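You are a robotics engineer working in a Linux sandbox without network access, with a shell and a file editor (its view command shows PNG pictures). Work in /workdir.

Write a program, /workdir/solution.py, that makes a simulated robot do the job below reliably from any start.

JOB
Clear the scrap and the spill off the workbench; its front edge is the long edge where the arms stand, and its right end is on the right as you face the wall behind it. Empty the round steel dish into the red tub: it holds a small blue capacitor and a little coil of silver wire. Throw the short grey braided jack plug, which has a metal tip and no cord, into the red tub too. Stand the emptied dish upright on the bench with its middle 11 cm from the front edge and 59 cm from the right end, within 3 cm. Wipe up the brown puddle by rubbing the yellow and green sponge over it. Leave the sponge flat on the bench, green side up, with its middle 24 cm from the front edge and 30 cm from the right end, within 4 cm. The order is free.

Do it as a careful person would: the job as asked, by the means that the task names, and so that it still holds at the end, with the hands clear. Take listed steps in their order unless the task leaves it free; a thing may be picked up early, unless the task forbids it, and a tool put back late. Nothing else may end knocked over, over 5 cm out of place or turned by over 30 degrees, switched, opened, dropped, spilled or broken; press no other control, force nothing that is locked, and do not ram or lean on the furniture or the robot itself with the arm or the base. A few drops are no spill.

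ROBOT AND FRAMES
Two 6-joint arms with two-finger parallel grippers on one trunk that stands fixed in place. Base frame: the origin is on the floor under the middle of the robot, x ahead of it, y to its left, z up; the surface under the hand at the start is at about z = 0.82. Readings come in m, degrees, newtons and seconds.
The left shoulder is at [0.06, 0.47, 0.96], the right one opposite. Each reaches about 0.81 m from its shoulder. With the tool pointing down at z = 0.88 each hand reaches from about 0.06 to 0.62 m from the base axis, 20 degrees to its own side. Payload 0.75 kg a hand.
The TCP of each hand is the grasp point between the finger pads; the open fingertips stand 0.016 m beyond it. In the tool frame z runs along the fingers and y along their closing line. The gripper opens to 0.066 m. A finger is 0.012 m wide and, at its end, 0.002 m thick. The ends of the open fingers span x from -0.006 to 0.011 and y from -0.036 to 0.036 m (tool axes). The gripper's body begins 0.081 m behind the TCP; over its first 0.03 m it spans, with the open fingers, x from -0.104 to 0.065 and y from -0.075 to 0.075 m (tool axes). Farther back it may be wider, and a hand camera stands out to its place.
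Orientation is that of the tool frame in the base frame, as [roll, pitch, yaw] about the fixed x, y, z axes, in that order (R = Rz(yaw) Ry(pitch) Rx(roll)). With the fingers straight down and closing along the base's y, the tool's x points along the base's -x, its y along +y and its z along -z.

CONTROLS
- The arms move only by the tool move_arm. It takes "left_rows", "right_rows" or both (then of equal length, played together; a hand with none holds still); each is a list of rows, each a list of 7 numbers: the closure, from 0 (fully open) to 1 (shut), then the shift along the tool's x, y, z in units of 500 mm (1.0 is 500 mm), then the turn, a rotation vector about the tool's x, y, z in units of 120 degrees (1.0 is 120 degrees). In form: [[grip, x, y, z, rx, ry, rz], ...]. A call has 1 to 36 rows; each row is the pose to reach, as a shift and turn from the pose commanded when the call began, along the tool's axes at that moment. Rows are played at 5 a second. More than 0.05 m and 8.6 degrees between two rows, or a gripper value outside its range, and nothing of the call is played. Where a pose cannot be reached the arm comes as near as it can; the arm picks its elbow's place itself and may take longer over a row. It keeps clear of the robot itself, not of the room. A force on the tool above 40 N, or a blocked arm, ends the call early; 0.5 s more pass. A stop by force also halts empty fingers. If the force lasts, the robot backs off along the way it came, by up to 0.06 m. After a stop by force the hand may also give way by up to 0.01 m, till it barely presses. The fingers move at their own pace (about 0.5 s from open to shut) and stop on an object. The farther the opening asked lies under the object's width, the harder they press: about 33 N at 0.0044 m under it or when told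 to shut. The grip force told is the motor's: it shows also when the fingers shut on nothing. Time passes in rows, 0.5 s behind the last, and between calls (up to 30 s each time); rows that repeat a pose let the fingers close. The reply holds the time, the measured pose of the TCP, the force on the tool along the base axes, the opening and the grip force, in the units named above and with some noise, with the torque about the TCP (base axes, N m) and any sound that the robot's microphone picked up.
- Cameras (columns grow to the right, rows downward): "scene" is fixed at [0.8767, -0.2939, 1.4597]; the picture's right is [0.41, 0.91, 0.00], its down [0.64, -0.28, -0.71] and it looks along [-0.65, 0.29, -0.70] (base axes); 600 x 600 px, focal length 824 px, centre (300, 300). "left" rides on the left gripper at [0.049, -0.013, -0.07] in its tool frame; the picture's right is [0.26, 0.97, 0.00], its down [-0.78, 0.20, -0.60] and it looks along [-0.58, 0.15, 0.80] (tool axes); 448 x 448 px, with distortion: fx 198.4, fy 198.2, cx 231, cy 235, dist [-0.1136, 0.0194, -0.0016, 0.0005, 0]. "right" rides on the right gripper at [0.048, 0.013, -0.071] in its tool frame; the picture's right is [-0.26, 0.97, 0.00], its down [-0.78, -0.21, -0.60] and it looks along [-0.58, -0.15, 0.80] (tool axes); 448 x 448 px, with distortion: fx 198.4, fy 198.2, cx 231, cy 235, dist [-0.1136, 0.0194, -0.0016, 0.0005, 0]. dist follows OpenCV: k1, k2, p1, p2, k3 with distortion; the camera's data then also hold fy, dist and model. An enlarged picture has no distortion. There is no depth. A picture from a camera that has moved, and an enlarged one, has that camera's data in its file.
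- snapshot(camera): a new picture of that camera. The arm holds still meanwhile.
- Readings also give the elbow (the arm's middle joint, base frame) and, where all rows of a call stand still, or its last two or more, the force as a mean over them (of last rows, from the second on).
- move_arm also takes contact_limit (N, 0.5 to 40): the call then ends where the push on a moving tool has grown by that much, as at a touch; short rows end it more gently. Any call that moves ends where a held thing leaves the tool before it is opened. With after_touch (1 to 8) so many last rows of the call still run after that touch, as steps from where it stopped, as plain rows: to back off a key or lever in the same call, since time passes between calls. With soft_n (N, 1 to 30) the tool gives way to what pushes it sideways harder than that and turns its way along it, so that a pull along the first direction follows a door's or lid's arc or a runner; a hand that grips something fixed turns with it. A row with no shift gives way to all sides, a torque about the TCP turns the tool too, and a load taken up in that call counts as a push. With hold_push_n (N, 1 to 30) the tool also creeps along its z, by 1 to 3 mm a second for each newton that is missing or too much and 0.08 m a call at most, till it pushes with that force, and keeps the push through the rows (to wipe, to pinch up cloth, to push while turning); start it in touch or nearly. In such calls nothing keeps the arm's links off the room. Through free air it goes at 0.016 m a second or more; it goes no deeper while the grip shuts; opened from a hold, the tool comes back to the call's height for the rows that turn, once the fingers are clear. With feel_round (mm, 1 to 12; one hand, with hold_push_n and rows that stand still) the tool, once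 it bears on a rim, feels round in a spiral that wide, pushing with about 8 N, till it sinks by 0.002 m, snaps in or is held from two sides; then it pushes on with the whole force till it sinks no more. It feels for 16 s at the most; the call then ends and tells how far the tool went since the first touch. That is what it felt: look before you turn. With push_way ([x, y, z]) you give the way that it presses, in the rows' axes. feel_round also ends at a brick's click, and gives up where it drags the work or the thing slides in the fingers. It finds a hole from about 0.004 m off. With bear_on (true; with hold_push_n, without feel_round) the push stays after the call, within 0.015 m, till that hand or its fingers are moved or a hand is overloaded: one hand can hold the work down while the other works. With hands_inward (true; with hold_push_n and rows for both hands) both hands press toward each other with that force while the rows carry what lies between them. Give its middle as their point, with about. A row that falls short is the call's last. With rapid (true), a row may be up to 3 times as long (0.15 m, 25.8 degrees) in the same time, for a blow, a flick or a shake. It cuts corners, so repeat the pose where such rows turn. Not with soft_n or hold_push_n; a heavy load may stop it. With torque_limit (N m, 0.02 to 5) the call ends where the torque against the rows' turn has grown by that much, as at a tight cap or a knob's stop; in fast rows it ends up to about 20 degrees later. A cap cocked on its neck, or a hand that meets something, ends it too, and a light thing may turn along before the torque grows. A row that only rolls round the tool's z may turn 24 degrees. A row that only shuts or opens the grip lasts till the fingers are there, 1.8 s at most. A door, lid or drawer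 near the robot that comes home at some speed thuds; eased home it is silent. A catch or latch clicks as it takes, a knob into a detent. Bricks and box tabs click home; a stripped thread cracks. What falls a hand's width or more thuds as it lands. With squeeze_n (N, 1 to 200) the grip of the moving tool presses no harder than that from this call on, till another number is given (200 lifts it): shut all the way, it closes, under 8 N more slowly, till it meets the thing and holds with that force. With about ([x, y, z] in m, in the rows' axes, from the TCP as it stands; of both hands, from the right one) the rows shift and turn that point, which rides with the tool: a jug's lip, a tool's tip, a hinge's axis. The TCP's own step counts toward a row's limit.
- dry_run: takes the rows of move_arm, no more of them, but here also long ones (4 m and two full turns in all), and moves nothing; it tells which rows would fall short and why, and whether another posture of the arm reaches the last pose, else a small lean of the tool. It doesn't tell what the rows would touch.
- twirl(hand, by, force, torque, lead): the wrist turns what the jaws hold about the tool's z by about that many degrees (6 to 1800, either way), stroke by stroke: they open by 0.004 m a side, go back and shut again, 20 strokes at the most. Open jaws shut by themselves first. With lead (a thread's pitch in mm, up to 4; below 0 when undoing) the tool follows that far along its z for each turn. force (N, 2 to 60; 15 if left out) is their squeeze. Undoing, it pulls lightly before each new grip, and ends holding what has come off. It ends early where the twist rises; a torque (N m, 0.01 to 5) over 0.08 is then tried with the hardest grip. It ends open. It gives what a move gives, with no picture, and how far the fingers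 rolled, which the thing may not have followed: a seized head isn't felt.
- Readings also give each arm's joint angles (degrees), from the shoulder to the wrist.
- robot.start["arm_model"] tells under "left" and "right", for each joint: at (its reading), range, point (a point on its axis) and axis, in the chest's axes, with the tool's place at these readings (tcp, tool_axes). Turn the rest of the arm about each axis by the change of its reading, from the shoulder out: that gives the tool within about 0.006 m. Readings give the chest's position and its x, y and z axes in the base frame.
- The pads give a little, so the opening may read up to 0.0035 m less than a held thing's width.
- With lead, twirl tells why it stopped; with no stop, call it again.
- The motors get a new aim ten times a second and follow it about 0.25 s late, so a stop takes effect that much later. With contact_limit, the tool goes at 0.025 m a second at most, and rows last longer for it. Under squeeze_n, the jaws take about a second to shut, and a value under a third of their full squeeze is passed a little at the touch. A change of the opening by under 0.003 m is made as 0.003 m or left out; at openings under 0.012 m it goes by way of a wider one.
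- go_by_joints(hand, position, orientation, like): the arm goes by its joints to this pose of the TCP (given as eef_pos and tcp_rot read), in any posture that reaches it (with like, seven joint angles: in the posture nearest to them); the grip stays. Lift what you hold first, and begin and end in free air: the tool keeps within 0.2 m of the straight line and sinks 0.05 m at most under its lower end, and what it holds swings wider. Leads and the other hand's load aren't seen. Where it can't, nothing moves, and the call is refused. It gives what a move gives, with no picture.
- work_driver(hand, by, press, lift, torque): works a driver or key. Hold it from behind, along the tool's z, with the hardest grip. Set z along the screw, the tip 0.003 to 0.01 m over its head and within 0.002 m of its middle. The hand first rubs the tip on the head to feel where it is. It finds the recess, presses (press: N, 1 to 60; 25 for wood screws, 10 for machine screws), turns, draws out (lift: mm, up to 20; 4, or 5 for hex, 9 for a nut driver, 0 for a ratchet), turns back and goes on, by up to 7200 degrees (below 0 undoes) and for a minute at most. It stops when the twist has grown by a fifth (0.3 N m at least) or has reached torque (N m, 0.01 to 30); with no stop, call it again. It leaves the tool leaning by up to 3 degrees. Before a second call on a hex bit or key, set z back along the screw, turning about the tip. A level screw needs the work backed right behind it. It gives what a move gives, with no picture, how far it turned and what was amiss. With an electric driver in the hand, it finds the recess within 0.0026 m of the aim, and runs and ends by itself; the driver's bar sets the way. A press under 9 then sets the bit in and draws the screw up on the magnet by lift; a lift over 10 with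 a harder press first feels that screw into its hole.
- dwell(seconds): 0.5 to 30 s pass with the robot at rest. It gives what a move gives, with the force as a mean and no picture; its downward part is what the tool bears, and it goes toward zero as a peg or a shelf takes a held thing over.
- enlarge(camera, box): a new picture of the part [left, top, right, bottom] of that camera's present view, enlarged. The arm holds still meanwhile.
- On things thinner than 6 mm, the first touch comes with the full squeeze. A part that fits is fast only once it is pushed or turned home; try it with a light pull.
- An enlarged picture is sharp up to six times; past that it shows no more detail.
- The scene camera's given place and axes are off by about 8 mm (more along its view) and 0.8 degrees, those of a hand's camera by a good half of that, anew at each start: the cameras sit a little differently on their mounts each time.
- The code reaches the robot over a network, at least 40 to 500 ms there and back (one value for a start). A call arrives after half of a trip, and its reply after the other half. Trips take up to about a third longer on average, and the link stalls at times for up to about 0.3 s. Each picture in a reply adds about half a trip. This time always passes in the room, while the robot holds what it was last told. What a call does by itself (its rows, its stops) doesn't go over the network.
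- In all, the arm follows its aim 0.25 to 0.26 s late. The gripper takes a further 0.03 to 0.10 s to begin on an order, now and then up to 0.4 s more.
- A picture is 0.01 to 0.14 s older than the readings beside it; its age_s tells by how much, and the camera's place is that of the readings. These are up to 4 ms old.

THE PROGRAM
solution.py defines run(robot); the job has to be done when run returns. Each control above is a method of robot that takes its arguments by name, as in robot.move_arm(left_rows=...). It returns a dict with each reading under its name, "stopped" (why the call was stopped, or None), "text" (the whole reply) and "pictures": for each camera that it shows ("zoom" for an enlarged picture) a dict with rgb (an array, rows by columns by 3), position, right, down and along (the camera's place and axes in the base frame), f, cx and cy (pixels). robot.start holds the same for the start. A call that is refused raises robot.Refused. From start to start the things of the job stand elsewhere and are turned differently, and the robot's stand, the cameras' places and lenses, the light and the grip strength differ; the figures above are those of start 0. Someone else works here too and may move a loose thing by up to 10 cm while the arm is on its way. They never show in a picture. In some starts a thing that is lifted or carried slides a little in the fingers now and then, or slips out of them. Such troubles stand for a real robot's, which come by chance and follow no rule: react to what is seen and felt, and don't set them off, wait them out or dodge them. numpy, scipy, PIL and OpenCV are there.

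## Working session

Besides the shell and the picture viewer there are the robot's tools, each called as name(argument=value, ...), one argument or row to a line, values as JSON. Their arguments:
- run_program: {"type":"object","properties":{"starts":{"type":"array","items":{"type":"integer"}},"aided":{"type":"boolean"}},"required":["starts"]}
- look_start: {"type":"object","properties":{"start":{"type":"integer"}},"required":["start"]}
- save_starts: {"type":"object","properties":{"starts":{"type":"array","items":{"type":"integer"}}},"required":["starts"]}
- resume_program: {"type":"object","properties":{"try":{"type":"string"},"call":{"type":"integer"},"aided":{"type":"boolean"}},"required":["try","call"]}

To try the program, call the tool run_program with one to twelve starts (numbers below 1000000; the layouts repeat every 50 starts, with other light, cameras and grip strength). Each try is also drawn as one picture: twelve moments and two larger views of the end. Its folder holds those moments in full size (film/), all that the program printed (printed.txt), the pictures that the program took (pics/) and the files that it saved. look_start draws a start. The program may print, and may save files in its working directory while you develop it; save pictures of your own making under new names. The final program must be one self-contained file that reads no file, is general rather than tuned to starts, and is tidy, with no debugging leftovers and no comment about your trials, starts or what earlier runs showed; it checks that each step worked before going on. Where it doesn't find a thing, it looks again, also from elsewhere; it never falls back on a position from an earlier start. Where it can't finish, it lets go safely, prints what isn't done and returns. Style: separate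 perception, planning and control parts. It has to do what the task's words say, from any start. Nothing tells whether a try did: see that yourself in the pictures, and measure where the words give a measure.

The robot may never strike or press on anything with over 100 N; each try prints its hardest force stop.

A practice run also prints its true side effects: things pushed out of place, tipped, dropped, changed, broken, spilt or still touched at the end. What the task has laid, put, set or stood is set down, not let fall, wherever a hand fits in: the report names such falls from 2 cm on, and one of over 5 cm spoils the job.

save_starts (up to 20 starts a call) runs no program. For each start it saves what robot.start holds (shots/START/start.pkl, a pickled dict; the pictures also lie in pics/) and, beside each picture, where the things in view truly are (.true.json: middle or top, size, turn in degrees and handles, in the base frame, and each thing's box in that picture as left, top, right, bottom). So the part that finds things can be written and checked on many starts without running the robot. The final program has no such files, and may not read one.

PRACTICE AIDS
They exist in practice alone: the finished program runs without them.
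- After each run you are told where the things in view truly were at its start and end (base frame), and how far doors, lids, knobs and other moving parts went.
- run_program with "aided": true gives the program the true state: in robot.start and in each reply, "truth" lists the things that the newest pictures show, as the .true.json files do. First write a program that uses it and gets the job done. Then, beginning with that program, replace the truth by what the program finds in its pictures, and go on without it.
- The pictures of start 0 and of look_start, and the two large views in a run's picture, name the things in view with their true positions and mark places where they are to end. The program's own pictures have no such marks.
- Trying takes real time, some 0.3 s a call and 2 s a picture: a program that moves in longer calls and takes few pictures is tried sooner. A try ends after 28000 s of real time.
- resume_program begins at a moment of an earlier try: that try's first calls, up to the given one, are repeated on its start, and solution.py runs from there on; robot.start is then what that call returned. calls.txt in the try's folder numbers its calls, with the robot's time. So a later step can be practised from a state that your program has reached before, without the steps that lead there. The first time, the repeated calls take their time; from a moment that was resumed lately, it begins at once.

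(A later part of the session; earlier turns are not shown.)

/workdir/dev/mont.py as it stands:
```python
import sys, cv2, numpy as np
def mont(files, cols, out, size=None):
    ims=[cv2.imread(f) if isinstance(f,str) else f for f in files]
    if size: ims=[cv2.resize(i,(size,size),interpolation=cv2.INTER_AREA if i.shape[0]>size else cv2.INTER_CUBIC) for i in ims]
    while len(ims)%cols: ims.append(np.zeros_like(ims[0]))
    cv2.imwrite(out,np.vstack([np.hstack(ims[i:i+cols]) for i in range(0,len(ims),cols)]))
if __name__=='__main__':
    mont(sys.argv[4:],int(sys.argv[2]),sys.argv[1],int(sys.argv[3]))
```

View /tmp/m1.png

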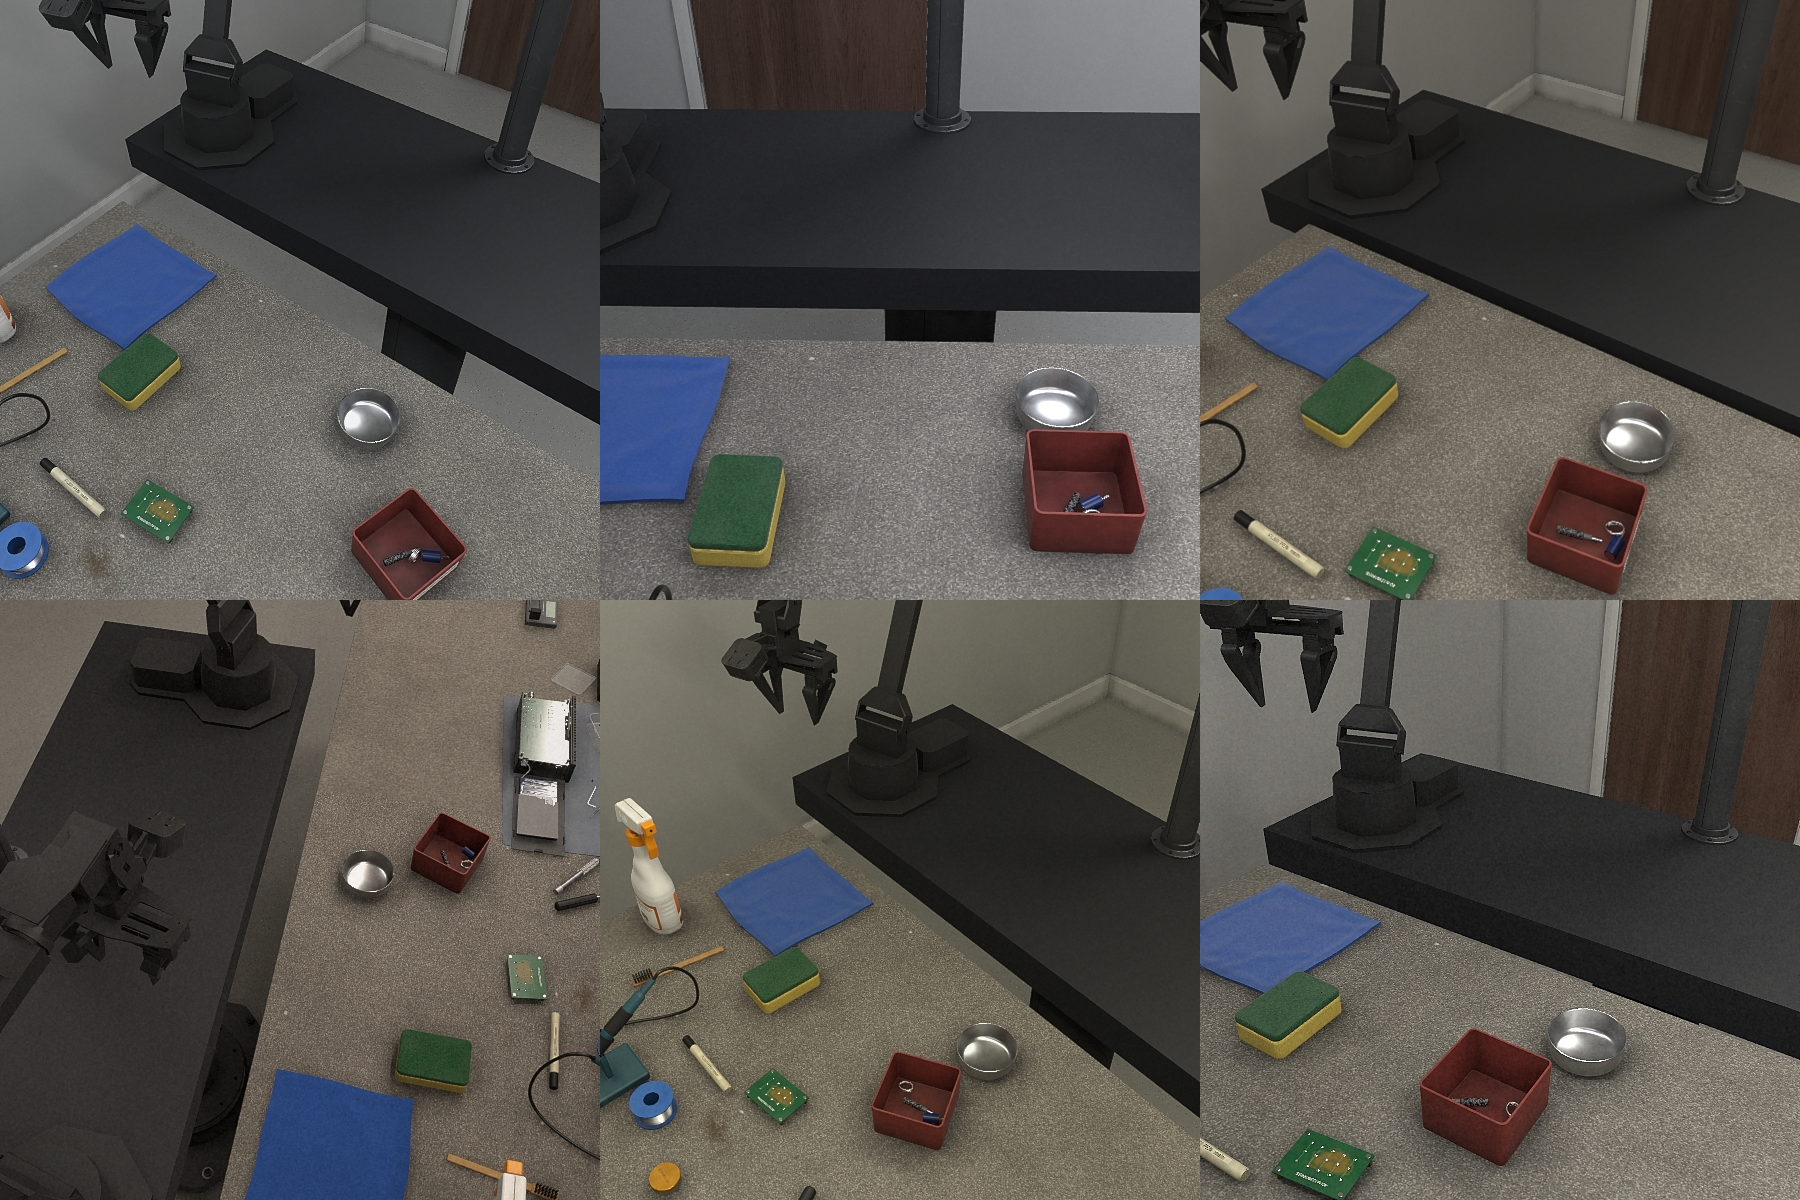

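View /tmp/m2.png

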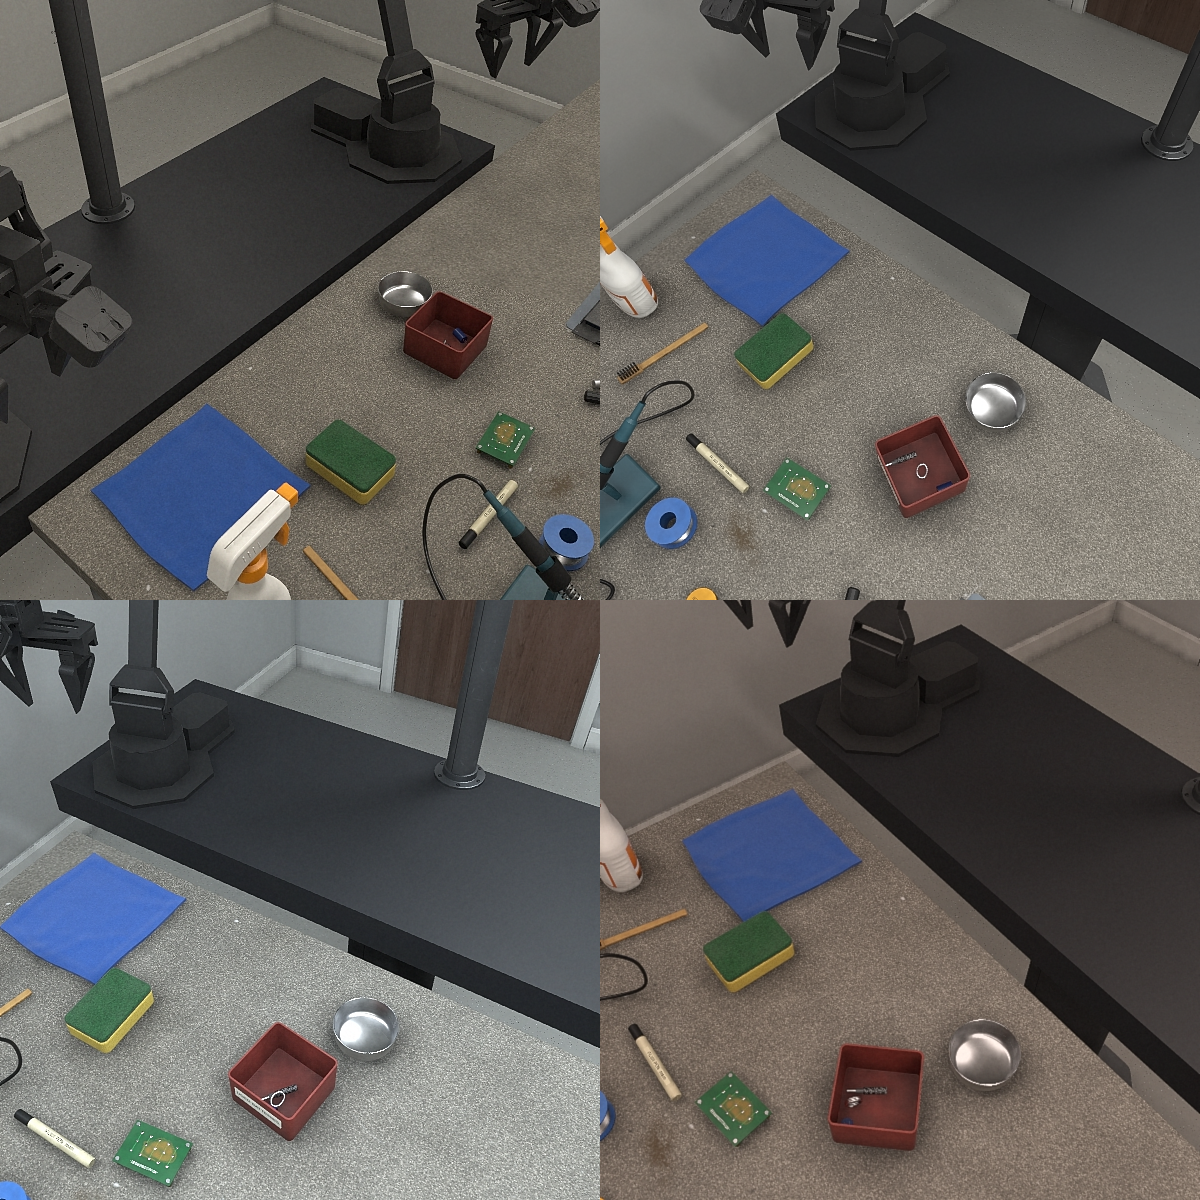

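```bash
cd /workdir; cat runs/033_start30/printed.txt; ls runs/033_start30/pics | grep png | tr '\n' ' '; echo; sed -n 1,110p runs/033_start30/calls.txt | cut -c1-60 | awk '{printf "%s | ", $0} NR%4==0{print ""}'
```

```text
empty_dish: the dish is not in the fingers
Done.
000_left.png 000_right.png 000_scene.png 003_right.png 005_right.png 008_right.png 011_left.png 014_left.png 016_scene.png 017_scene.png 018_scene.png 019_zoom.png 020_scene.png 021_scene.png 022_zoom.png 025_left.png 027_left.png 031_left.png 037_left.png 038_left.png 048_left.png 051_left.png 052_zoom.png 056_scene.png 057_zoom.png 058_scene.png 059_scene.png 060_zoom.png 061_scene.png 062_zoom.png 066_right.png 069_right.png 071_right.png 081_scene.png 082_zoom.png 083_scene.png 084_scene.png 085_zoom.png 086_scene.png 087_zoom.png 091_right.png 093_right.png 095_right.png 099_right.png 103_right.png 111_scene.png 112_zoom.png 115_left.png 118_left.png 122_left.png 125_left.png 129_left.png 130_scene.png 131_left.png 135_left.png 138_left.png 140_left.png 142_left.png 145_left.png 146_left.png 148_left.png 155_left.png 157_left.png 158_zoom.png 162_scene.png 163_zoom.png 164_scene.png 167_right.png 170_right.png 176_right.png 180_right.png 189_right.png 191_right.png 201_scene.png 202_zoom.png 
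1 1.1 s move_arm | 2 2.2 s move_arm | 3 2.4 s snapshot | 4 4.8 s move_arm | 
5 5.0 s snapshot | 6 6.8 s move_arm | 7 7.0 s snapshot | 8 8.4 s move_arm | 
9 10.6 s move_arm | 10 10.8 s snapshot | 11 13.7 s move_arm | 12 13.8 s snapshot | 
13 16.0 s move_arm | 14 16.9 s snapshot | 15 41.9 s snapshot | 16 45.4 s snapshot | 
17 45.9 s enlarge | 18 46.2 s snapshot | 19 46.9 s snapshot | 20 47.6 s enlarge | 
21 53.8 s move_arm | 22 54.0 s snapshot | 23 58.0 s move_arm | 24 58.2 s snapshot | 
25 61.6 s move_arm | 26 63.8 s move_arm | 27 63.9 s snapshot | 28 66.6 s move_arm | 
29 68.8 s move_arm | 30 73.1 s move_arm | 31 73.3 s snapshot | 32 75.0 s snapshot | 
33 79.7 s move_arm | 34 82.0 s move_arm | 35 84.4 s move_arm | 36 86.5 s move_arm | 
37 93.4 s move_arm | 38 96.9 s move_arm | 39 97.1 s snapshot | 40 99.7 s move_arm | 
41 99.9 s snapshot | 42 101.8 s enlarge | 43 107.5 s move_arm | 44 109.0 s move_arm | 
45 109.2 s snapshot | 46 111.1 s enlarge | 47 111.5 s snapshot | 48 112.2 s snapshot | 
49 113.2 s enlarge | 50 117.0 s snapshot | 51 117.8 s enlarge | 52 124.2 s move_arm | 
53 127.6 s move_arm | 54 127.8 s snapshot | 55 131.5 s move_arm | 56 131.7 s snapshot | 
57 135.4 s move_arm | 58 135.6 s snapshot | 59 138.4 s move_arm | 60 140.6 s move_arm | 
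61 141.7 s move_arm | 62 143.6 s move_arm | 63 145.5 s move_arm | 64 151.1 s move_arm | 
65 154.4 s move_arm | 66 154.6 s snapshot | 67 156.6 s enlarge | 68 157.0 s snapshot | 
69 157.7 s snapshot | 70 158.6 s enlarge | 71 163.6 s snapshot | 72 164.6 s enlarge | 
73 170.5 s move_arm | 74 174.0 s move_arm | 75 174.2 s snapshot | 76 178.1 s move_arm | 
77 178.3 s snapshot | 78 181.9 s move_arm | 79 182.1 s snapshot | 80 184.8 s move_arm | 
81 186.9 s move_arm | 82 187.1 s snapshot | 83 193.4 s move_arm | 84 196.1 s move_arm | 
85 196.2 s snapshot | 86 199.3 s move_arm | 87 202.1 s move_arm | 88 205.6 s move_arm | 
89 206.9 s move_arm | 90 212.7 s move_arm | 91 217.0 s move_arm | 92 217.3 s snapshot | 
93 218.0 s enlarge | 94 225.4 s move_arm | 95 227.9 s move_arm | 96 228.1 s snapshot | 
97 231.2 s move_arm | 98 231.4 s snapshot | 99 234.9 s move_arm | 100 235.9 s move_arm | 
101 236.8 s move_arm | 102 237.0 s snapshot | 103 239.7 s move_arm | 104 241.8 s move_arm | 
105 242.0 s snapshot | 106 248.8 s move_arm | 107 251.0 s move_arm | 108 251.2 s snapshot | 
```

View /workdir/runs/033_start30/film.png

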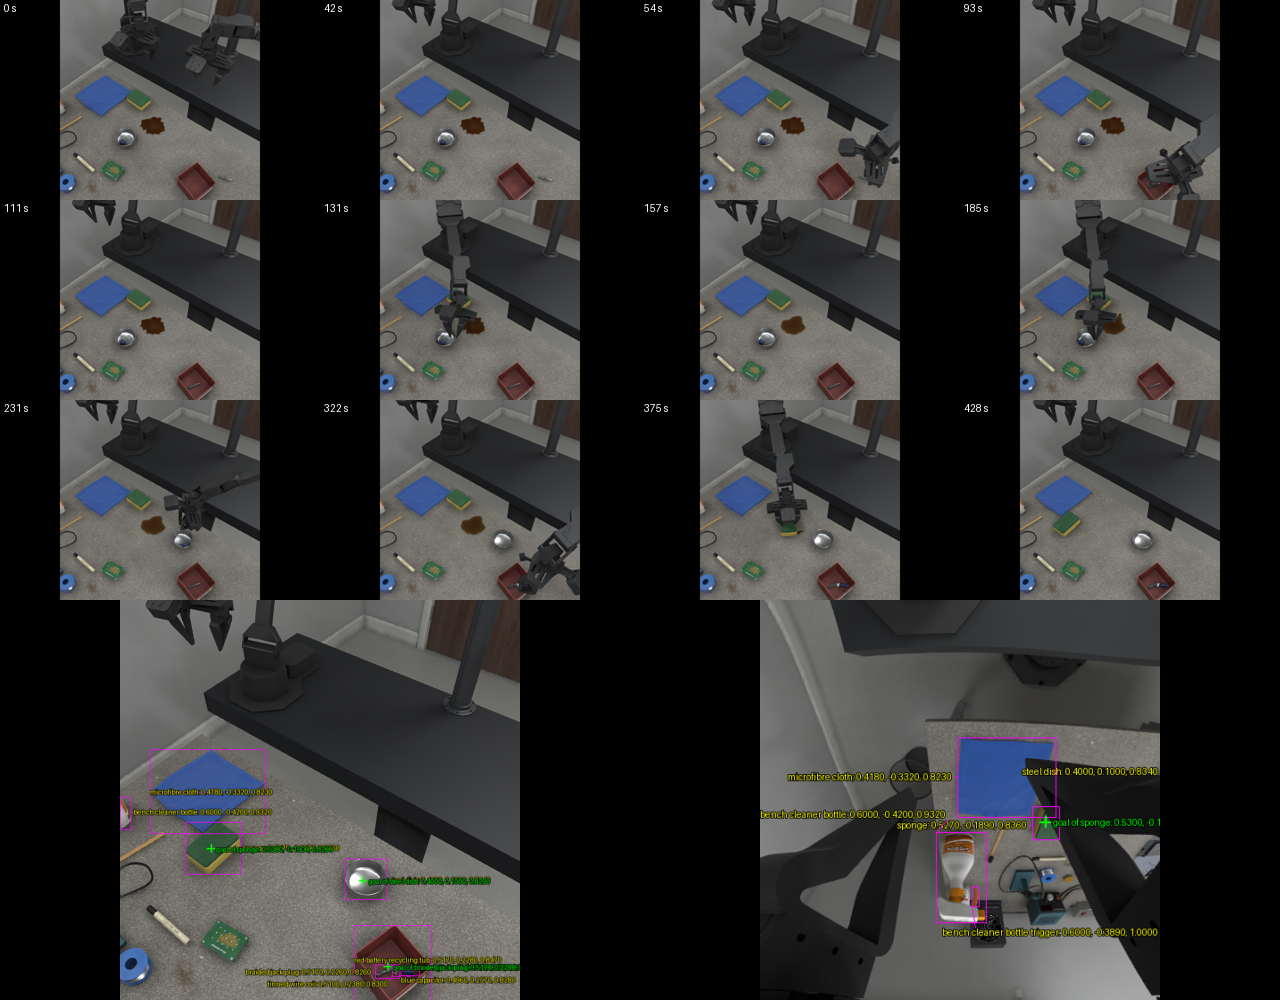

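```bash
cd /workdir; sed -n 56,68p runs/033_start30/calls.txt | cut -c1-300; grep -n "not in the fingers" solution.py; P=runs/033_start30/pics; python3 dev/mont.py /tmp/m3.png 3 448 $P/071_right.png $P/062_zoom.png $P/082_zoom.png $P/095_right.png $P/099_right.png $P/103_right.png
```

```text
56 131.7 s snapshot
57 135.4 s move_arm
58 135.6 s snapshot
59 138.4 s move_arm
60 140.6 s move_arm
61 141.7 s move_arm
62 143.6 s move_arm
63 145.5 s move_arm
64 151.1 s move_arm
65 154.4 s move_arm
66 154.6 s snapshot
67 156.6 s enlarge
68 157.0 s snapshot
1353:                raise Failed(f"the {self.load.name} is not in the fingers")
```

View /tmp/m3.png

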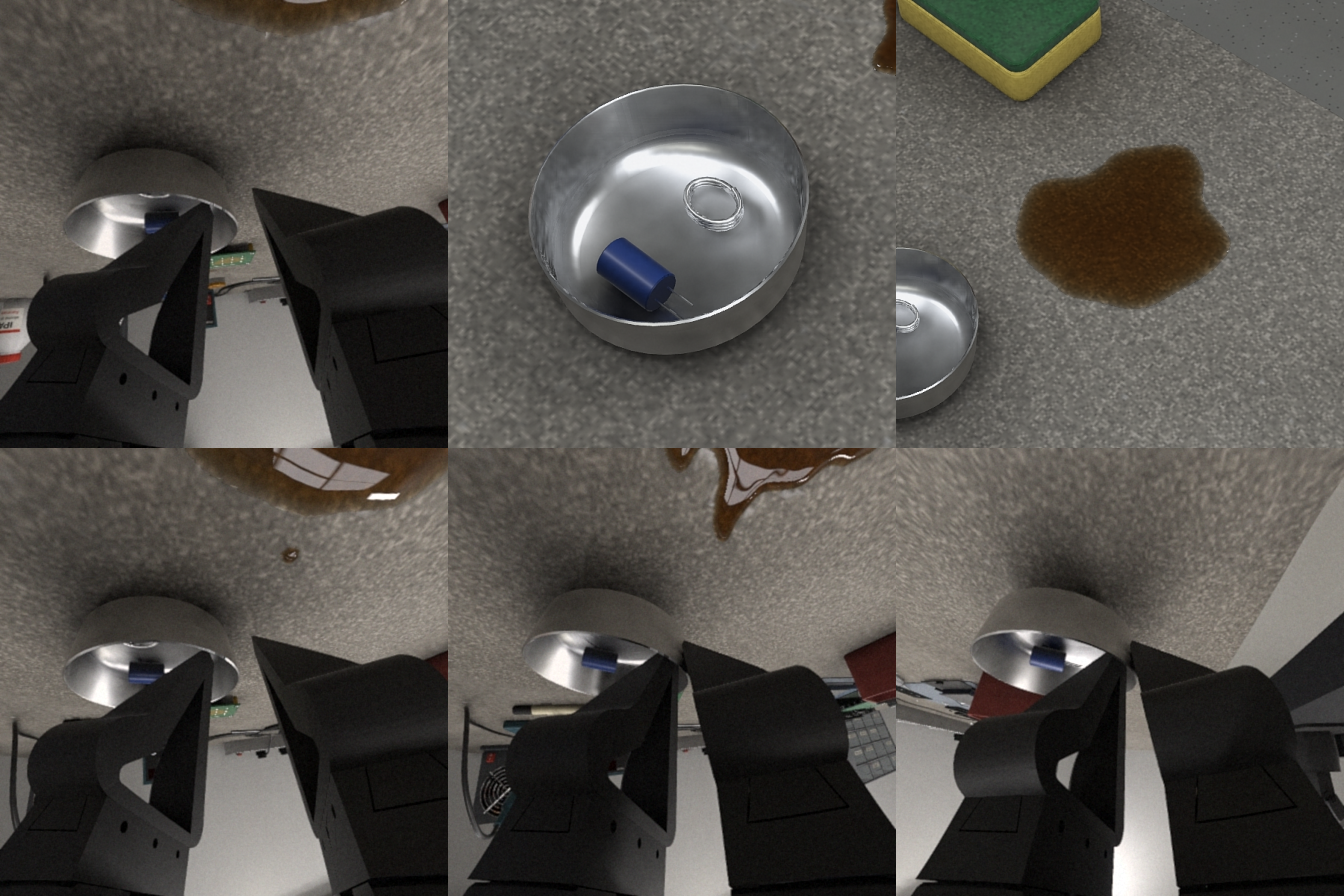

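run_program(
  starts=[40,41,42,43,44,45,46,47,48,49],
)

```text
start 40: the program ran to its end; ended at 650 s after 254 calls; force stops 0; side effects: none; picture: runs/034_start40/film.png
truly, at the start (base frame, m): blue capacitor middle [0.447, -0.074, 0.83], turned -90.0 degrees; red battery recycling tub middle [0.434, 0.127, 0.847], turned 29.0 degrees; tinned wire coil middle [0.415, -0.08, 0.827], turned -90.0 degrees; braided jack plug middle [0.246, 0.205, 0.824], turned 67.0 degrees; steel dish middle [0.43, -0.08, 0.834], turned -90.0 degrees; workbench front strip top [0.315, 0.4, 0.82], turned -90.0 degrees; sponge middle [0.31, -0.163, 0.836]; microfibre cloth middle [0.318, -0.332, 0.823], its own corners [[0.225, -0.234, 0.823], [0.219, -0.42, 0.823], [0.405, -0.427, 0.823], [0.411, -0.241, 0.823]], 100% lying open; green filter board middle [0.55, -0.03, 0.826], turned -82.0 degrees; flux pen middle [0.592, -0.133, 0.826], turned 0.0 degrees; flux pen's cap middle [0.592, -0.181, 0.826], turned 0.0 degrees; bench cleaner bottle middle [0.5, -0.42, 0.932], turned -90.0 degrees; flux brush middle [0.531, -0.32, 0.828], turned -10.0 degrees; soldering iron middle [0.686, -0.2, 0.9], turned 0.0 degrees; solder reel middle [0.678, -0.117, 0.834], turned -90.0 degrees; small hex driver middle [0.643, 0.128, 0.826], turned -154.0 degrees
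truly, at the end (base frame, m): blue capacitor middle [0.408, 0.138, 0.838], turned -84.0 degrees; red battery recycling tub middle [0.434, 0.127, 0.847], turned 29.0 degrees; tinned wire coil middle [0.422, 0.147, 0.831], turned -6.0 degrees; braided jack plug middle [0.428, 0.126, 0.826], turned 130.0 degrees; steel dish middle [0.301, 0.101, 0.834], turned 4.0 degrees; sponge middle [0.422, -0.191, 0.836]; bench cleaner bottle trigger middle [0.5, -0.389, 1.0], turned to -0.0 degrees (shut 0.0, open 20.0); bench cleaner bottle middle [0.5, -0.42, 0.932], turned -90.0 degrees; microfibre cloth middle [0.318, -0.332, 0.823], its own corners [[0.225, -0.234, 0.823], [0.219, -0.42, 0.823], [0.405, -0.427, 0.823], [0.411, -0.241, 0.823]], 100% lying open; white battery wire middle [0.532, 0.366, 0.842]; open radio middle [0.56, 0.456, 0.845], turned -90.0 degrees; flux brush middle [0.531, -0.32, 0.828], turned -10.0 degrees; battery pack middle [0.555, 0.293, 0.829], turned -89.0 degrees; back cover middle [0.56, 0.284, 0.824], turned -89.0 degrees; silicone work mat middle [0.618, 0.392, 0.822], turned -87.0 degrees
truly, parts that move: bench cleaner bottle trigger turns from 0 (shut) to 20 (open) degrees: -0 at the start, -0 to -0 on the way, -0 at the end; soldering station switch turns from -12 (shut) to 12 (open) degrees: -12 at the start, -12 to -12 on the way, -12 at the end; temperature dial turns from -135 (shut) to 135 (open) degrees: -45 at the start, -45 to -45 on the way, -45 at the end
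Done.

start 41: the program ran to its end; ended at 327 s after 133 calls; force stops 0; side effects: none; picture: runs/034_start41/film.png
truly, at the start (base frame, m): blue capacitor middle [0.497, -0.074, 0.83], turned -90.0 degrees; red battery recycling tub middle [0.457, 0.165, 0.847], turned -73.0 degrees; tinned wire coil middle [0.465, -0.08, 0.827], turned -90.0 degrees; braided jack plug middle [0.307, 0.129, 0.824], turned -77.0 degrees; steel dish middle [0.48, -0.08, 0.834], turned -90.0 degrees; workbench front strip top [0.365, 0.4, 0.82], turned -90.0 degrees; sponge middle [0.341, -0.18, 0.836]; microfibre cloth middle [0.368, -0.332, 0.823], its own corners [[0.275, -0.235, 0.823], [0.269, -0.42, 0.823], [0.455, -0.427, 0.823], [0.461, -0.241, 0.823]], 100% lying open; bench cleaner bottle trigger middle [0.55, -0.389, 1.0], turned to -0.0 degrees (shut 0.0, open 20.0); bench cleaner bottle middle [0.55, -0.42, 0.932], turned -90.0 degrees; battery pack middle [0.606, 0.292, 0.829], turned -89.0 degrees; green filter board middle [0.6, -0.03, 0.826], turned -82.0 degrees; back cover middle [0.61, 0.284, 0.824], turned -89.0 degrees; flux brush middle [0.581, -0.32, 0.828], turned -10.0 degrees; flux pen's cap middle [0.642, -0.181, 0.826], turned 0.0 degrees; flux pen middle [0.642, -0.134, 0.826], turned 0.0 degrees
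truly, at the end (base frame, m): blue capacitor middle [0.438, 0.132, 0.828], turned 140.0 degrees; red battery recycling tub middle [0.458, 0.166, 0.847], turned -73.0 degrees; tinned wire coil middle [0.462, 0.154, 0.829], turned 155.0 degrees; braided jack plug middle [0.448, 0.153, 0.826], turned -56.0 degrees; steel dish middle [0.352, 0.1, 0.834], turned -31.0 degrees; workbench front strip top [0.365, 0.4, 0.82], turned -90.0 degrees; sponge middle [0.483, -0.188, 0.836]; bench cleaner bottle trigger middle [0.55, -0.389, 1.0], turned to -0.0 degrees (shut 0.0, open 20.0); microfibre cloth middle [0.368, -0.332, 0.823], its own corners [[0.275, -0.235, 0.823], [0.269, -0.42, 0.823], [0.455, -0.427, 0.823], [0.461, -0.241, 0.823]], 100% lying open; bench cleaner bottle middle [0.55, -0.42, 0.932], turned -90.0 degrees; white battery wire middle [0.582, 0.366, 0.842]; black battery wire middle [0.584, 0.366, 0.843]; open radio middle [0.61, 0.456, 0.845], turned -90.0 degrees; flux brush middle [0.581, -0.32, 0.828], turned -10.0 degrees; battery pack middle [0.606, 0.292, 0.829], turned -89.0 degrees
truly, parts that move: bench cleaner bottle trigger turns from 0 (shut) to 20 (open) degrees: -0 at the start, -0 to -0 on the way, -0 at the end
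Done.

start 42: the program ran to its end; ended at 271 s after 136 calls; force stops 0; side effects: sponge was laid on the spill, not wiped over it; picture: runs/034_start42/film.png
truly, at the start (base frame, m): blue capacitor middle [0.447, -0.124, 0.83], turned -90.0 degrees; red battery recycling tub middle [0.435, 0.033, 0.847], turned 164.0 degrees; tinned wire coil middle [0.415, -0.13, 0.827], turned -90.0 degrees; braided jack plug middle [0.314, 0.201, 0.824], turned -112.0 degrees; steel dish middle [0.43, -0.13, 0.834], turned -90.0 degrees; workbench front strip top [0.315, 0.35, 0.82], turned -90.0 degrees; sponge middle [0.248, -0.217, 0.836]; microfibre cloth middle [0.318, -0.382, 0.823], its own corners [[0.225, -0.284, 0.823], [0.219, -0.47, 0.823], [0.405, -0.477, 0.823], [0.411, -0.291, 0.823]], 100% lying open; green filter board middle [0.55, -0.08, 0.826], turned -82.0 degrees; battery pack middle [0.555, 0.243, 0.829], turned -89.0 degrees; back cover middle [0.56, 0.234, 0.824], turned -89.0 degrees; small hex driver middle [0.643, 0.078, 0.826], turned -154.0 degrees; bench cleaner bottle middle [0.5, -0.47, 0.932], turned -90.0 degrees; precision screwdriver middle [0.635, 0.134, 0.825], turned -131.0 degrees; flux pen middle [0.592, -0.183, 0.826], turned 0.0 degrees; flux pen's cap middle [0.592, -0.231, 0.826], turned 0.0 degrees
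truly, at the end (base frame, m): blue capacitor middle [0.444, 0.043, 0.828], turned 129.0 degrees; red battery recycling tub middle [0.435, 0.033, 0.847], turned 164.0 degrees; tinned wire coil middle [0.455, -0.003, 0.825], turned 144.0 degrees; braided jack plug middle [0.444, 0.03, 0.826], turned -35.0 degrees; steel dish middle [0.301, 0.048, 0.834], turned 37.0 degrees; sponge middle [0.248, -0.217, 0.836]; bench cleaner bottle trigger middle [0.5, -0.439, 1.0], turned to -0.0 degrees (shut 0.0, open 20.0); microfibre cloth middle [0.318, -0.382, 0.823], its own corners [[0.225, -0.284, 0.823], [0.219, -0.47, 0.823], [0.405, -0.477, 0.823], [0.411, -0.291, 0.823]], 100% lying open; bench cleaner bottle middle [0.5, -0.47, 0.932], turned -90.0 degrees; black battery wire middle [0.534, 0.316, 0.843]; open radio middle [0.56, 0.406, 0.845], turned -90.0 degrees; flux brush middle [0.531, -0.37, 0.828], turned -10.0 degrees; battery pack middle [0.555, 0.243, 0.829], turned -89.0 degrees; back cover middle [0.56, 0.234, 0.824], turned -89.0 degrees
truly, parts that move: bench cleaner bottle trigger turns from 0 (shut) to 20 (open) degrees: -0 at the start, -0 to -0 on the way, -0 at the end
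wipe: there is no way to take the sponge
wipe: there is no way to take the sponge
wipe: there is no way to take the sponge
lay_sponge: there is no way to take the sponge
lay_sponge: there is no way to take the sponge
lay_sponge: there is no way to take the sponge
wipe: there is no way to take the sponge
wipe: there is no way to take the sponge
wipe: there is no way to take the sponge
lay_sponge: there is no way to take the sponge
lay_sponge: there is no way to take the sponge
lay_sponge: there is no way to take the sponge
Not done: the puddle is not wiped up; the sponge doesn't lie green side up at its place.

start 43: the program ran to its end; ended at 429 s after 154 calls; force stops 0; side effects: none; picture: runs/034_start43/film.png
truly, at the start (base frame, m): blue capacitor middle [0.547, -0.074, 0.83], turned -90.0 degrees; red battery recycling tub middle [0.537, 0.09, 0.847], turned -117.0 degrees; tinned wire coil middle [0.515, -0.08, 0.827], turned -90.0 degrees; braided jack plug middle [0.44, 0.096, 0.824], turned 169.0 degrees; steel dish middle [0.53, -0.08, 0.834], turned -90.0 degrees; sponge middle [0.35, -0.172, 0.836]; microfibre cloth middle [0.418, -0.332, 0.823], its own corners [[0.325, -0.235, 0.823], [0.319, -0.42, 0.823], [0.505, -0.427, 0.823], [0.511, -0.241, 0.823]], 100% lying open; bench cleaner bottle trigger middle [0.6, -0.389, 1.0], turned to -0.0 degrees (shut 0.0, open 20.0); green filter board middle [0.65, -0.03, 0.826], turned -82.0 degrees; bench cleaner bottle middle [0.6, -0.42, 0.932], turned -90.0 degrees; flux pen middle [0.692, -0.134, 0.826], turned 0.0 degrees; flux pen's cap middle [0.692, -0.181, 0.826], turned 0.0 degrees; flux brush middle [0.631, -0.32, 0.828], turned -10.0 degrees
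truly, at the end (base frame, m): blue capacitor middle [0.536, 0.112, 0.828], turned -35.0 degrees; red battery recycling tub middle [0.537, 0.09, 0.847], turned -117.0 degrees; tinned wire coil middle [0.549, 0.052, 0.825], turned 66.0 degrees; braided jack plug middle [0.537, 0.076, 0.826], turned 176.0 degrees; steel dish middle [0.4, 0.099, 0.834], turned -39.0 degrees; workbench front strip top [0.415, 0.4, 0.82], turned -90.0 degrees; sponge middle [0.526, -0.193, 0.836]; microfibre cloth middle [0.418, -0.332, 0.823], its own corners [[0.325, -0.235, 0.823], [0.319, -0.42, 0.823], [0.505, -0.427, 0.823], [0.511, -0.241, 0.823]], 100% lying open; bench cleaner bottle trigger middle [0.6, -0.389, 1.0], turned to -0.0 degrees (shut 0.0, open 20.0); bench cleaner bottle middle [0.6, -0.42, 0.932], turned -90.0 degrees
truly, parts that move: bench cleaner bottle trigger turns from 0 (shut) to 20 (open) degrees: -0 at the start, -0 to -0 on the way, -0 at the end
Done.

start 44: the program ran to its end; ended at 359 s after 130 calls; force stops 0; side effects: none; picture: runs/034_start44/film.png
truly, at the start (base frame, m): blue capacitor middle [0.497, -0.024, 0.83], turned -90.0 degrees; red battery recycling tub middle [0.481, 0.117, 0.847], turned -62.0 degrees; tinned wire coil middle [0.465, -0.03, 0.827], turned -90.0 degrees; braided jack plug middle [0.452, 0.266, 0.824], turned -177.0 degrees; steel dish middle [0.48, -0.03, 0.834], turned -90.0 degrees; workbench front strip top [0.365, 0.45, 0.82], turned -90.0 degrees; sponge middle [0.352, -0.103, 0.836]; microfibre cloth middle [0.368, -0.282, 0.823], its own corners [[0.275, -0.185, 0.823], [0.269, -0.37, 0.823], [0.455, -0.377, 0.823], [0.461, -0.191, 0.823]], 100% lying open; green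 filter board middle [0.6, 0.02, 0.826], turned -82.0 degrees; bench cleaner bottle middle [0.55, -0.37, 0.932], turned -90.0 degrees; flux pen middle [0.642, -0.084, 0.826], turned 0.0 degrees; flux pen's cap middle [0.642, -0.131, 0.826], turned 0.0 degrees
truly, at the end (base frame, m): blue capacitor middle [0.491, 0.14, 0.828], turned -24.0 degrees; red battery recycling tub middle [0.481, 0.117, 0.847], turned -62.0 degrees; tinned wire coil middle [0.52, 0.12, 0.829], turned 110.0 degrees; braided jack plug middle [0.487, 0.103, 0.826], turned 105.0 degrees; steel dish middle [0.351, 0.148, 0.834], turned -65.0 degrees; workbench front strip top [0.365, 0.45, 0.82], turned -90.0 degrees; sponge middle [0.484, -0.14, 0.836]; bench cleaner bottle trigger middle [0.55, -0.339, 1.0], turned to -0.0 degrees (shut 0.0, open 20.0); microfibre cloth middle [0.368, -0.282, 0.823], its own corners [[0.275, -0.185, 0.823], [0.269, -0.37, 0.823], [0.455, -0.377, 0.823], [0.461, -0.191, 0.823]], 100% lying open; bench cleaner bottle middle [0.55, -0.37, 0.932], turned -90.0 degrees; black battery wire middle [0.584, 0.416, 0.843]; open radio middle [0.61, 0.506, 0.845], turned -90.0 degrees; battery pack middle [0.606, 0.342, 0.829], turned -89.0 degrees; back cover middle [0.61, 0.334, 0.824], turned -89.0 degrees
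truly, parts that move: bench cleaner bottle trigger turns from 0 (shut) to 20 (open) degrees: -0 at the start, -0 to -0 on the way, -0 at the end
Done.

start 45: the program ran to its end; ended at 306 s after 131 calls; force stops 0; side effects: none; picture: runs/034_start45/film.png
truly, at the start (base frame, m): blue capacitor middle [0.497, -0.074, 0.83], turned -90.0 degrees; red battery recycling tub middle [0.471, 0.063, 0.847], turned -64.0 degrees; tinned wire coil middle [0.465, -0.08, 0.827], turned -90.0 degrees; braided jack plug middle [0.343, 0.107, 0.824], turned -174.0 degrees; steel dish middle [0.48, -0.08, 0.834], turned -90.0 degrees; workbench front strip top [0.365, 0.4, 0.82], turned -90.0 degrees; sponge middle [0.359, -0.164, 0.836]; microfibre cloth middle [0.368, -0.332, 0.823], its own corners [[0.275, -0.234, 0.823], [0.269, -0.42, 0.823], [0.455, -0.427, 0.823], [0.461, -0.241, 0.823]], 100% lying open; bench cleaner bottle trigger middle [0.55, -0.389, 1.0], turned to -0.0 degrees (shut 0.0, open 20.0); bench cleaner bottle middle [0.55, -0.42, 0.932], turned -90.0 degrees; green filter board middle [0.6, -0.03, 0.826], turned -82.0 degrees; flux brush middle [0.581, -0.32, 0.828], turned -10.0 degrees; flux pen's cap middle [0.642, -0.181, 0.826], turned 0.0 degrees; flux pen middle [0.642, -0.133, 0.826], turned 0.0 degrees
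truly, at the end (base frame, m): blue capacitor middle [0.445, 0.074, 0.828], turned 33.0 degrees; red battery recycling tub middle [0.471, 0.063, 0.847], turned -64.0 degrees; tinned wire coil middle [0.431, 0.077, 0.829], turned 63.0 degrees; braided jack plug middle [0.481, 0.054, 0.826], turned -170.0 degrees; steel dish middle [0.35, 0.1, 0.834], turned -32.0 degrees; workbench front strip top [0.365, 0.4, 0.82], turned -90.0 degrees; sponge middle [0.482, -0.187, 0.836]; bench cleaner bottle trigger middle [0.55, -0.389, 1.0], turned to -0.0 degrees (shut 0.0, open 20.0); microfibre cloth middle [0.368, -0.332, 0.823], its own corners [[0.275, -0.234, 0.823], [0.269, -0.42, 0.823], [0.455, -0.427, 0.823], [0.461, -0.241, 0.823]], 100% lying open; bench cleaner bottle middle [0.55, -0.42, 0.932], turned -90.0 degrees; black battery wire middle [0.584, 0.366, 0.843]; open radio middle [0.61, 0.456, 0.845], turned -90.0 degrees; flux brush middle [0.581, -0.32, 0.828], turned -10.0 degrees; battery pack middle [0.605, 0.293, 0.829], turned -89.0 degrees
truly, parts that move: bench cleaner bottle trigger turns from 0 (shut) to 20 (open) degrees: -0 at the start, -0 to -0 on the way, -0 at the end
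Done.

start 46: the program ran to its end; ended at 383 s after 160 calls; force stops 0; side effects: none; picture: runs/034_start46/film.png
truly, at the start (base frame, m): blue capacitor middle [0.547, -0.074, 0.83], turned -90.0 degrees; red battery recycling tub middle [0.527, 0.134, 0.847], turned -149.0 degrees; tinned wire coil middle [0.515, -0.08, 0.827], turned -90.0 degrees; braided jack plug middle [0.426, 0.235, 0.824], turned -15.0 degrees; steel dish middle [0.53, -0.08, 0.834], turned -90.0 degrees; sponge middle [0.426, -0.144, 0.836]; microfibre cloth middle [0.418, -0.332, 0.823], its own corners [[0.325, -0.235, 0.823], [0.319, -0.42, 0.823], [0.505, -0.427, 0.823], [0.511, -0.241, 0.823]], 100% lying open; bench cleaner bottle trigger middle [0.6, -0.389, 1.0], turned to -0.0 degrees (shut 0.0, open 20.0); bench cleaner bottle middle [0.6, -0.42, 0.932], turned -90.0 degrees; green filter board middle [0.65, -0.03, 0.826], turned -82.0 degrees; flux brush middle [0.631, -0.32, 0.828], turned -10.0 degrees; flux pen's cap middle [0.692, -0.181, 0.826], turned 0.0 degrees; flux pen middle [0.692, -0.134, 0.826], turned 0.0 degrees
truly, at the end (base frame, m): blue capacitor middle [0.52, 0.153, 0.828], turned 42.0 degrees; red battery recycling tub middle [0.527, 0.134, 0.847], turned -149.0 degrees; tinned wire coil middle [0.541, 0.142, 0.825], turned 104.0 degrees; braided jack plug middle [0.532, 0.117, 0.826], turned -29.0 degrees; steel dish middle [0.401, 0.094, 0.834], turned -39.0 degrees; workbench front strip top [0.415, 0.4, 0.82], turned -90.0 degrees; sponge middle [0.527, -0.193, 0.836]; microfibre cloth middle [0.418, -0.332, 0.823], its own corners [[0.325, -0.235, 0.823], [0.319, -0.42, 0.823], [0.505, -0.427, 0.823],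 [0.511, -0.241, 0.823]], 100% lying open; bench cleaner bottle trigger middle [0.6, -0.389, 1.0], turned to -0.0 degrees (shut 0.0, open 20.0); bench cleaner bottle middle [0.6, -0.42, 0.932], turned -90.0 degrees; white battery wire middle [0.632, 0.366, 0.842]; black battery wire middle [0.634, 0.366, 0.843]
truly, parts that move: bench cleaner bottle trigger turns from 0 (shut) to 20 (open) degrees: -0 at the start, -0 to -0 on the way, -0 at the end; temperature dial turns from -135 (shut) to 135 (open) degrees: -45 at the start, -45 to -45 on the way, -45 at the end
Done.

start 47: the program ran to its end; ended at 423 s after 141 calls; force stops 0; side effects: none; picture: runs/034_start47/film.png
truly, at the start (base frame, m): blue capacitor middle [0.447, -0.124, 0.83], turned -90.0 degrees; red battery recycling tub middle [0.429, 0.001, 0.847], turned 150.0 degrees; tinned wire coil middle [0.415, -0.13, 0.827], turned -90.0 degrees; braided jack plug middle [0.428, 0.251, 0.824], turned 158.0 degrees; steel dish middle [0.43, -0.13, 0.834], turned -90.0 degrees; workbench front strip top [0.315, 0.35, 0.82], turned -90.0 degrees; sponge middle [0.306, -0.22, 0.836]; microfibre cloth middle [0.318, -0.382, 0.823], its own corners [[0.225, -0.284, 0.823], [0.219, -0.47, 0.823], [0.405, -0.477, 0.823], [0.411, -0.291, 0.823]], 100% lying open; bench cleaner bottle middle [0.5, -0.47, 0.932], turned -90.0 degrees; flux pen's cap middle [0.592, -0.231, 0.826], turned 0.0 degrees; flux brush middle [0.531, -0.37, 0.828], turned -10.0 degrees; flux pen middle [0.592, -0.183, 0.826], turned 0.0 degrees; green filter board middle [0.55, -0.08, 0.826], turned -82.0 degrees; soldering iron middle [0.686, -0.25, 0.9], turned 0.0 degrees; battery pack middle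 [0.555, 0.243, 0.829], turned -89.0 degrees; back cover middle [0.56, 0.234, 0.824], turned -89.0 degrees
truly, at the end (base frame, m): blue capacitor middle [0.404, 0.023, 0.828], turned 72.0 degrees; red battery recycling tub middle [0.429, 0.001, 0.847], turned 150.0 degrees; tinned wire coil middle [0.434, -0.011, 0.83], turned 171.0 degrees; braided jack plug middle [0.429, -0.02, 0.826], turned 170.0 degrees; steel dish middle [0.299, 0.048, 0.834], turned 30.0 degrees; sponge middle [0.425, -0.24, 0.836]; bench cleaner bottle trigger middle [0.5, -0.439, 1.0], turned to -0.0 degrees (shut 0.0, open 20.0); microfibre cloth middle [0.318, -0.382, 0.823], its own corners [[0.225, -0.284, 0.823], [0.219, -0.47, 0.823], [0.405, -0.477, 0.823], [0.411, -0.291, 0.823]], 100% lying open; bench cleaner bottle middle [0.5, -0.47, 0.932], turned -90.0 degrees; flux brush middle [0.531, -0.37, 0.828], turned -10.0 degrees; battery pack middle [0.555, 0.243, 0.829], turned -89.0 degrees; back cover middle [0.56, 0.234, 0.824], turned -89.0 degrees
truly, parts that move: bench cleaner bottle trigger turns from 0 (shut) to 20 (open) degrees: -0 at the start, -0 to -0 on the way, -0 at the end
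Done.

start 48: the program ran to its end; ended at 333 s after 134 calls; force stops 0; side effects: none; picture: runs/034_start48/film.png
truly, at the start (base frame, m): blue capacitor middle [0.497, -0.024, 0.83], turned -90.0 degrees; red battery recycling tub middle [0.449, 0.153, 0.847], turned 84.0 degrees; tinned wire coil middle [0.465, -0.03, 0.827], turned -90.0 degrees; braided jack plug middle [0.338, 0.326, 0.824], turned -18.0 degrees; steel dish middle [0.48, -0.03, 0.834], turned -90.0 degrees; workbench front strip top [0.365, 0.45, 0.82], turned -90.0 degrees; sponge middle [0.305, -0.121, 0.836]; microfibre cloth middle [0.368, -0.282, 0.823], its own corners [[0.275, -0.185, 0.823], [0.269, -0.37, 0.823], [0.455, -0.377, 0.823], [0.461, -0.191, 0.823]], 100% lying open; bench cleaner bottle trigger middle [0.55, -0.339, 1.0], turned to -0.0 degrees (shut 0.0, open 20.0); green filter board middle [0.6, 0.02, 0.826], turned -82.0 degrees; battery pack middle [0.606, 0.342, 0.829], turned -89.0 degrees; back cover middle [0.61, 0.334, 0.824], turned -89.0 degrees; bench cleaner bottle middle [0.55, -0.37, 0.932], turned -90.0 degrees; small hex driver middle [0.693, 0.178, 0.826], turned -154.0 degrees; precision screwdriver middle [0.685, 0.234, 0.825], turned -131.0 degrees; flux pen middle [0.642, -0.084, 0.826], turned 0.0 degrees
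truly, at the end (base frame, m): blue capacitor middle [0.426, 0.192, 0.838], turned -74.0 degrees; red battery recycling tub middle [0.449, 0.153, 0.847], turned 84.0 degrees; tinned wire coil middle [0.483, 0.174, 0.825], turned 146.0 degrees; braided jack plug middle [0.448, 0.151, 0.826], turned -12.0 degrees; steel dish middle [0.345, 0.149, 0.834], turned -44.0 degrees; workbench front strip top [0.365, 0.45, 0.82], turned -90.0 degrees; sponge middle [0.481, -0.141, 0.836]; bench cleaner bottle trigger middle [0.55, -0.339, 1.0], turned to -0.0 degrees (shut 0.0, open 20.0); microfibre cloth middle [0.368, -0.282, 0.823], its own corners [[0.275, -0.185, 0.823], [0.269, -0.37, 0.823], [0.455, -0.377, 0.823], [0.461, -0.191, 0.823]], 100% lying open; bench cleaner bottle middle [0.55, -0.37, 0.932], turned -90.0 degrees; white battery wire middle [0.582, 0.416, 0.842]; black battery wire middle [0.584, 0.416, 0.843]; open radio middle [0.61, 0.506, 0.845], turned -90.0 degrees; battery pack middle [0.606, 0.342, 0.829], turned -89.0 degrees; back cover middle [0.61, 0.334, 0.824], turned -89.0 degrees; flux brush middle [0.581, -0.27, 0.828], turned -10.0 degrees
truly, parts that move: bench cleaner bottle trigger turns from 0 (shut) to 20 (open) degrees: -0 at the start, -0 to -0 on the way, -0 at the end
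Done.

start 49: the program ran to its end; ended at 371 s after 129 calls; force stops 0; side effects: none; picture: runs/034_start49/film.png
truly, at the start (base frame, m): blue capacitor middle [0.497, -0.124, 0.83], turned -90.0 degrees; red battery recycling tub middle [0.488, 0.0, 0.847], turned -119.0 degrees; tinned wire coil middle [0.465, -0.13, 0.827], turned -90.0 degrees; braided jack plug middle [0.402, 0.229, 0.824], turned -11.0 degrees; steel dish middle [0.48, -0.13, 0.834], turned -90.0 degrees; workbench front strip top [0.365, 0.35, 0.82], turned -90.0 degrees; sponge middle [0.288, -0.214, 0.836]; microfibre cloth middle [0.368, -0.382, 0.823], its own corners [[0.275, -0.285, 0.823], [0.269, -0.47, 0.823], [0.455, -0.477, 0.823], [0.461, -0.291, 0.823]], 100% lying open; green filter board middle [0.6, -0.08, 0.826], turned -82.0 degrees; battery pack middle [0.606, 0.242, 0.829], turned -89.0 degrees; back cover middle [0.61, 0.234, 0.824], turned -89.0 degrees; bench cleaner bottle middle [0.55, -0.47, 0.932], turned -90.0 degrees
truly, at the end (base frame, m): blue capacitor middle [0.488, 0.024, 0.828], turned -174.0 degrees; red battery recycling tub middle [0.488, 0.0, 0.847], turned -119.0 degrees; tinned wire coil middle [0.512, 0.02, 0.825], turned -53.0 degrees; braided jack plug middle [0.506, -0.01, 0.826], turned 18.0 degrees; steel dish middle [0.35, 0.043, 0.834], turned -22.0 degrees; workbench front strip top [0.365, 0.35, 0.82], turned -90.0 degrees; sponge middle [0.481, -0.24, 0.836]; microfibre cloth middle [0.368, -0.382, 0.823], its own corners [[0.275, -0.285, 0.823], [0.269, -0.47, 0.823], [0.455, -0.477, 0.823], [0.461, -0.291, 0.823]], 100% lying open; bench cleaner bottle trigger middle [0.55, -0.439, 1.0],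 turned to -0.0 degrees (shut 0.0, open 20.0); bench cleaner bottle middle [0.55, -0.47, 0.932], turned -90.0 degrees; white battery wire middle [0.582, 0.316, 0.842]; black battery wire middle [0.584, 0.316, 0.843]; open radio middle [0.61, 0.406, 0.845], turned -90.0 degrees; flux brush middle [0.581, -0.37, 0.828], turned -10.0 degrees
truly, parts that move: bench cleaner bottle trigger turns from 0 (shut) to 20 (open) degrees: -0 at the start, -0 to -0 on the way, -0 at the end
Done.
```

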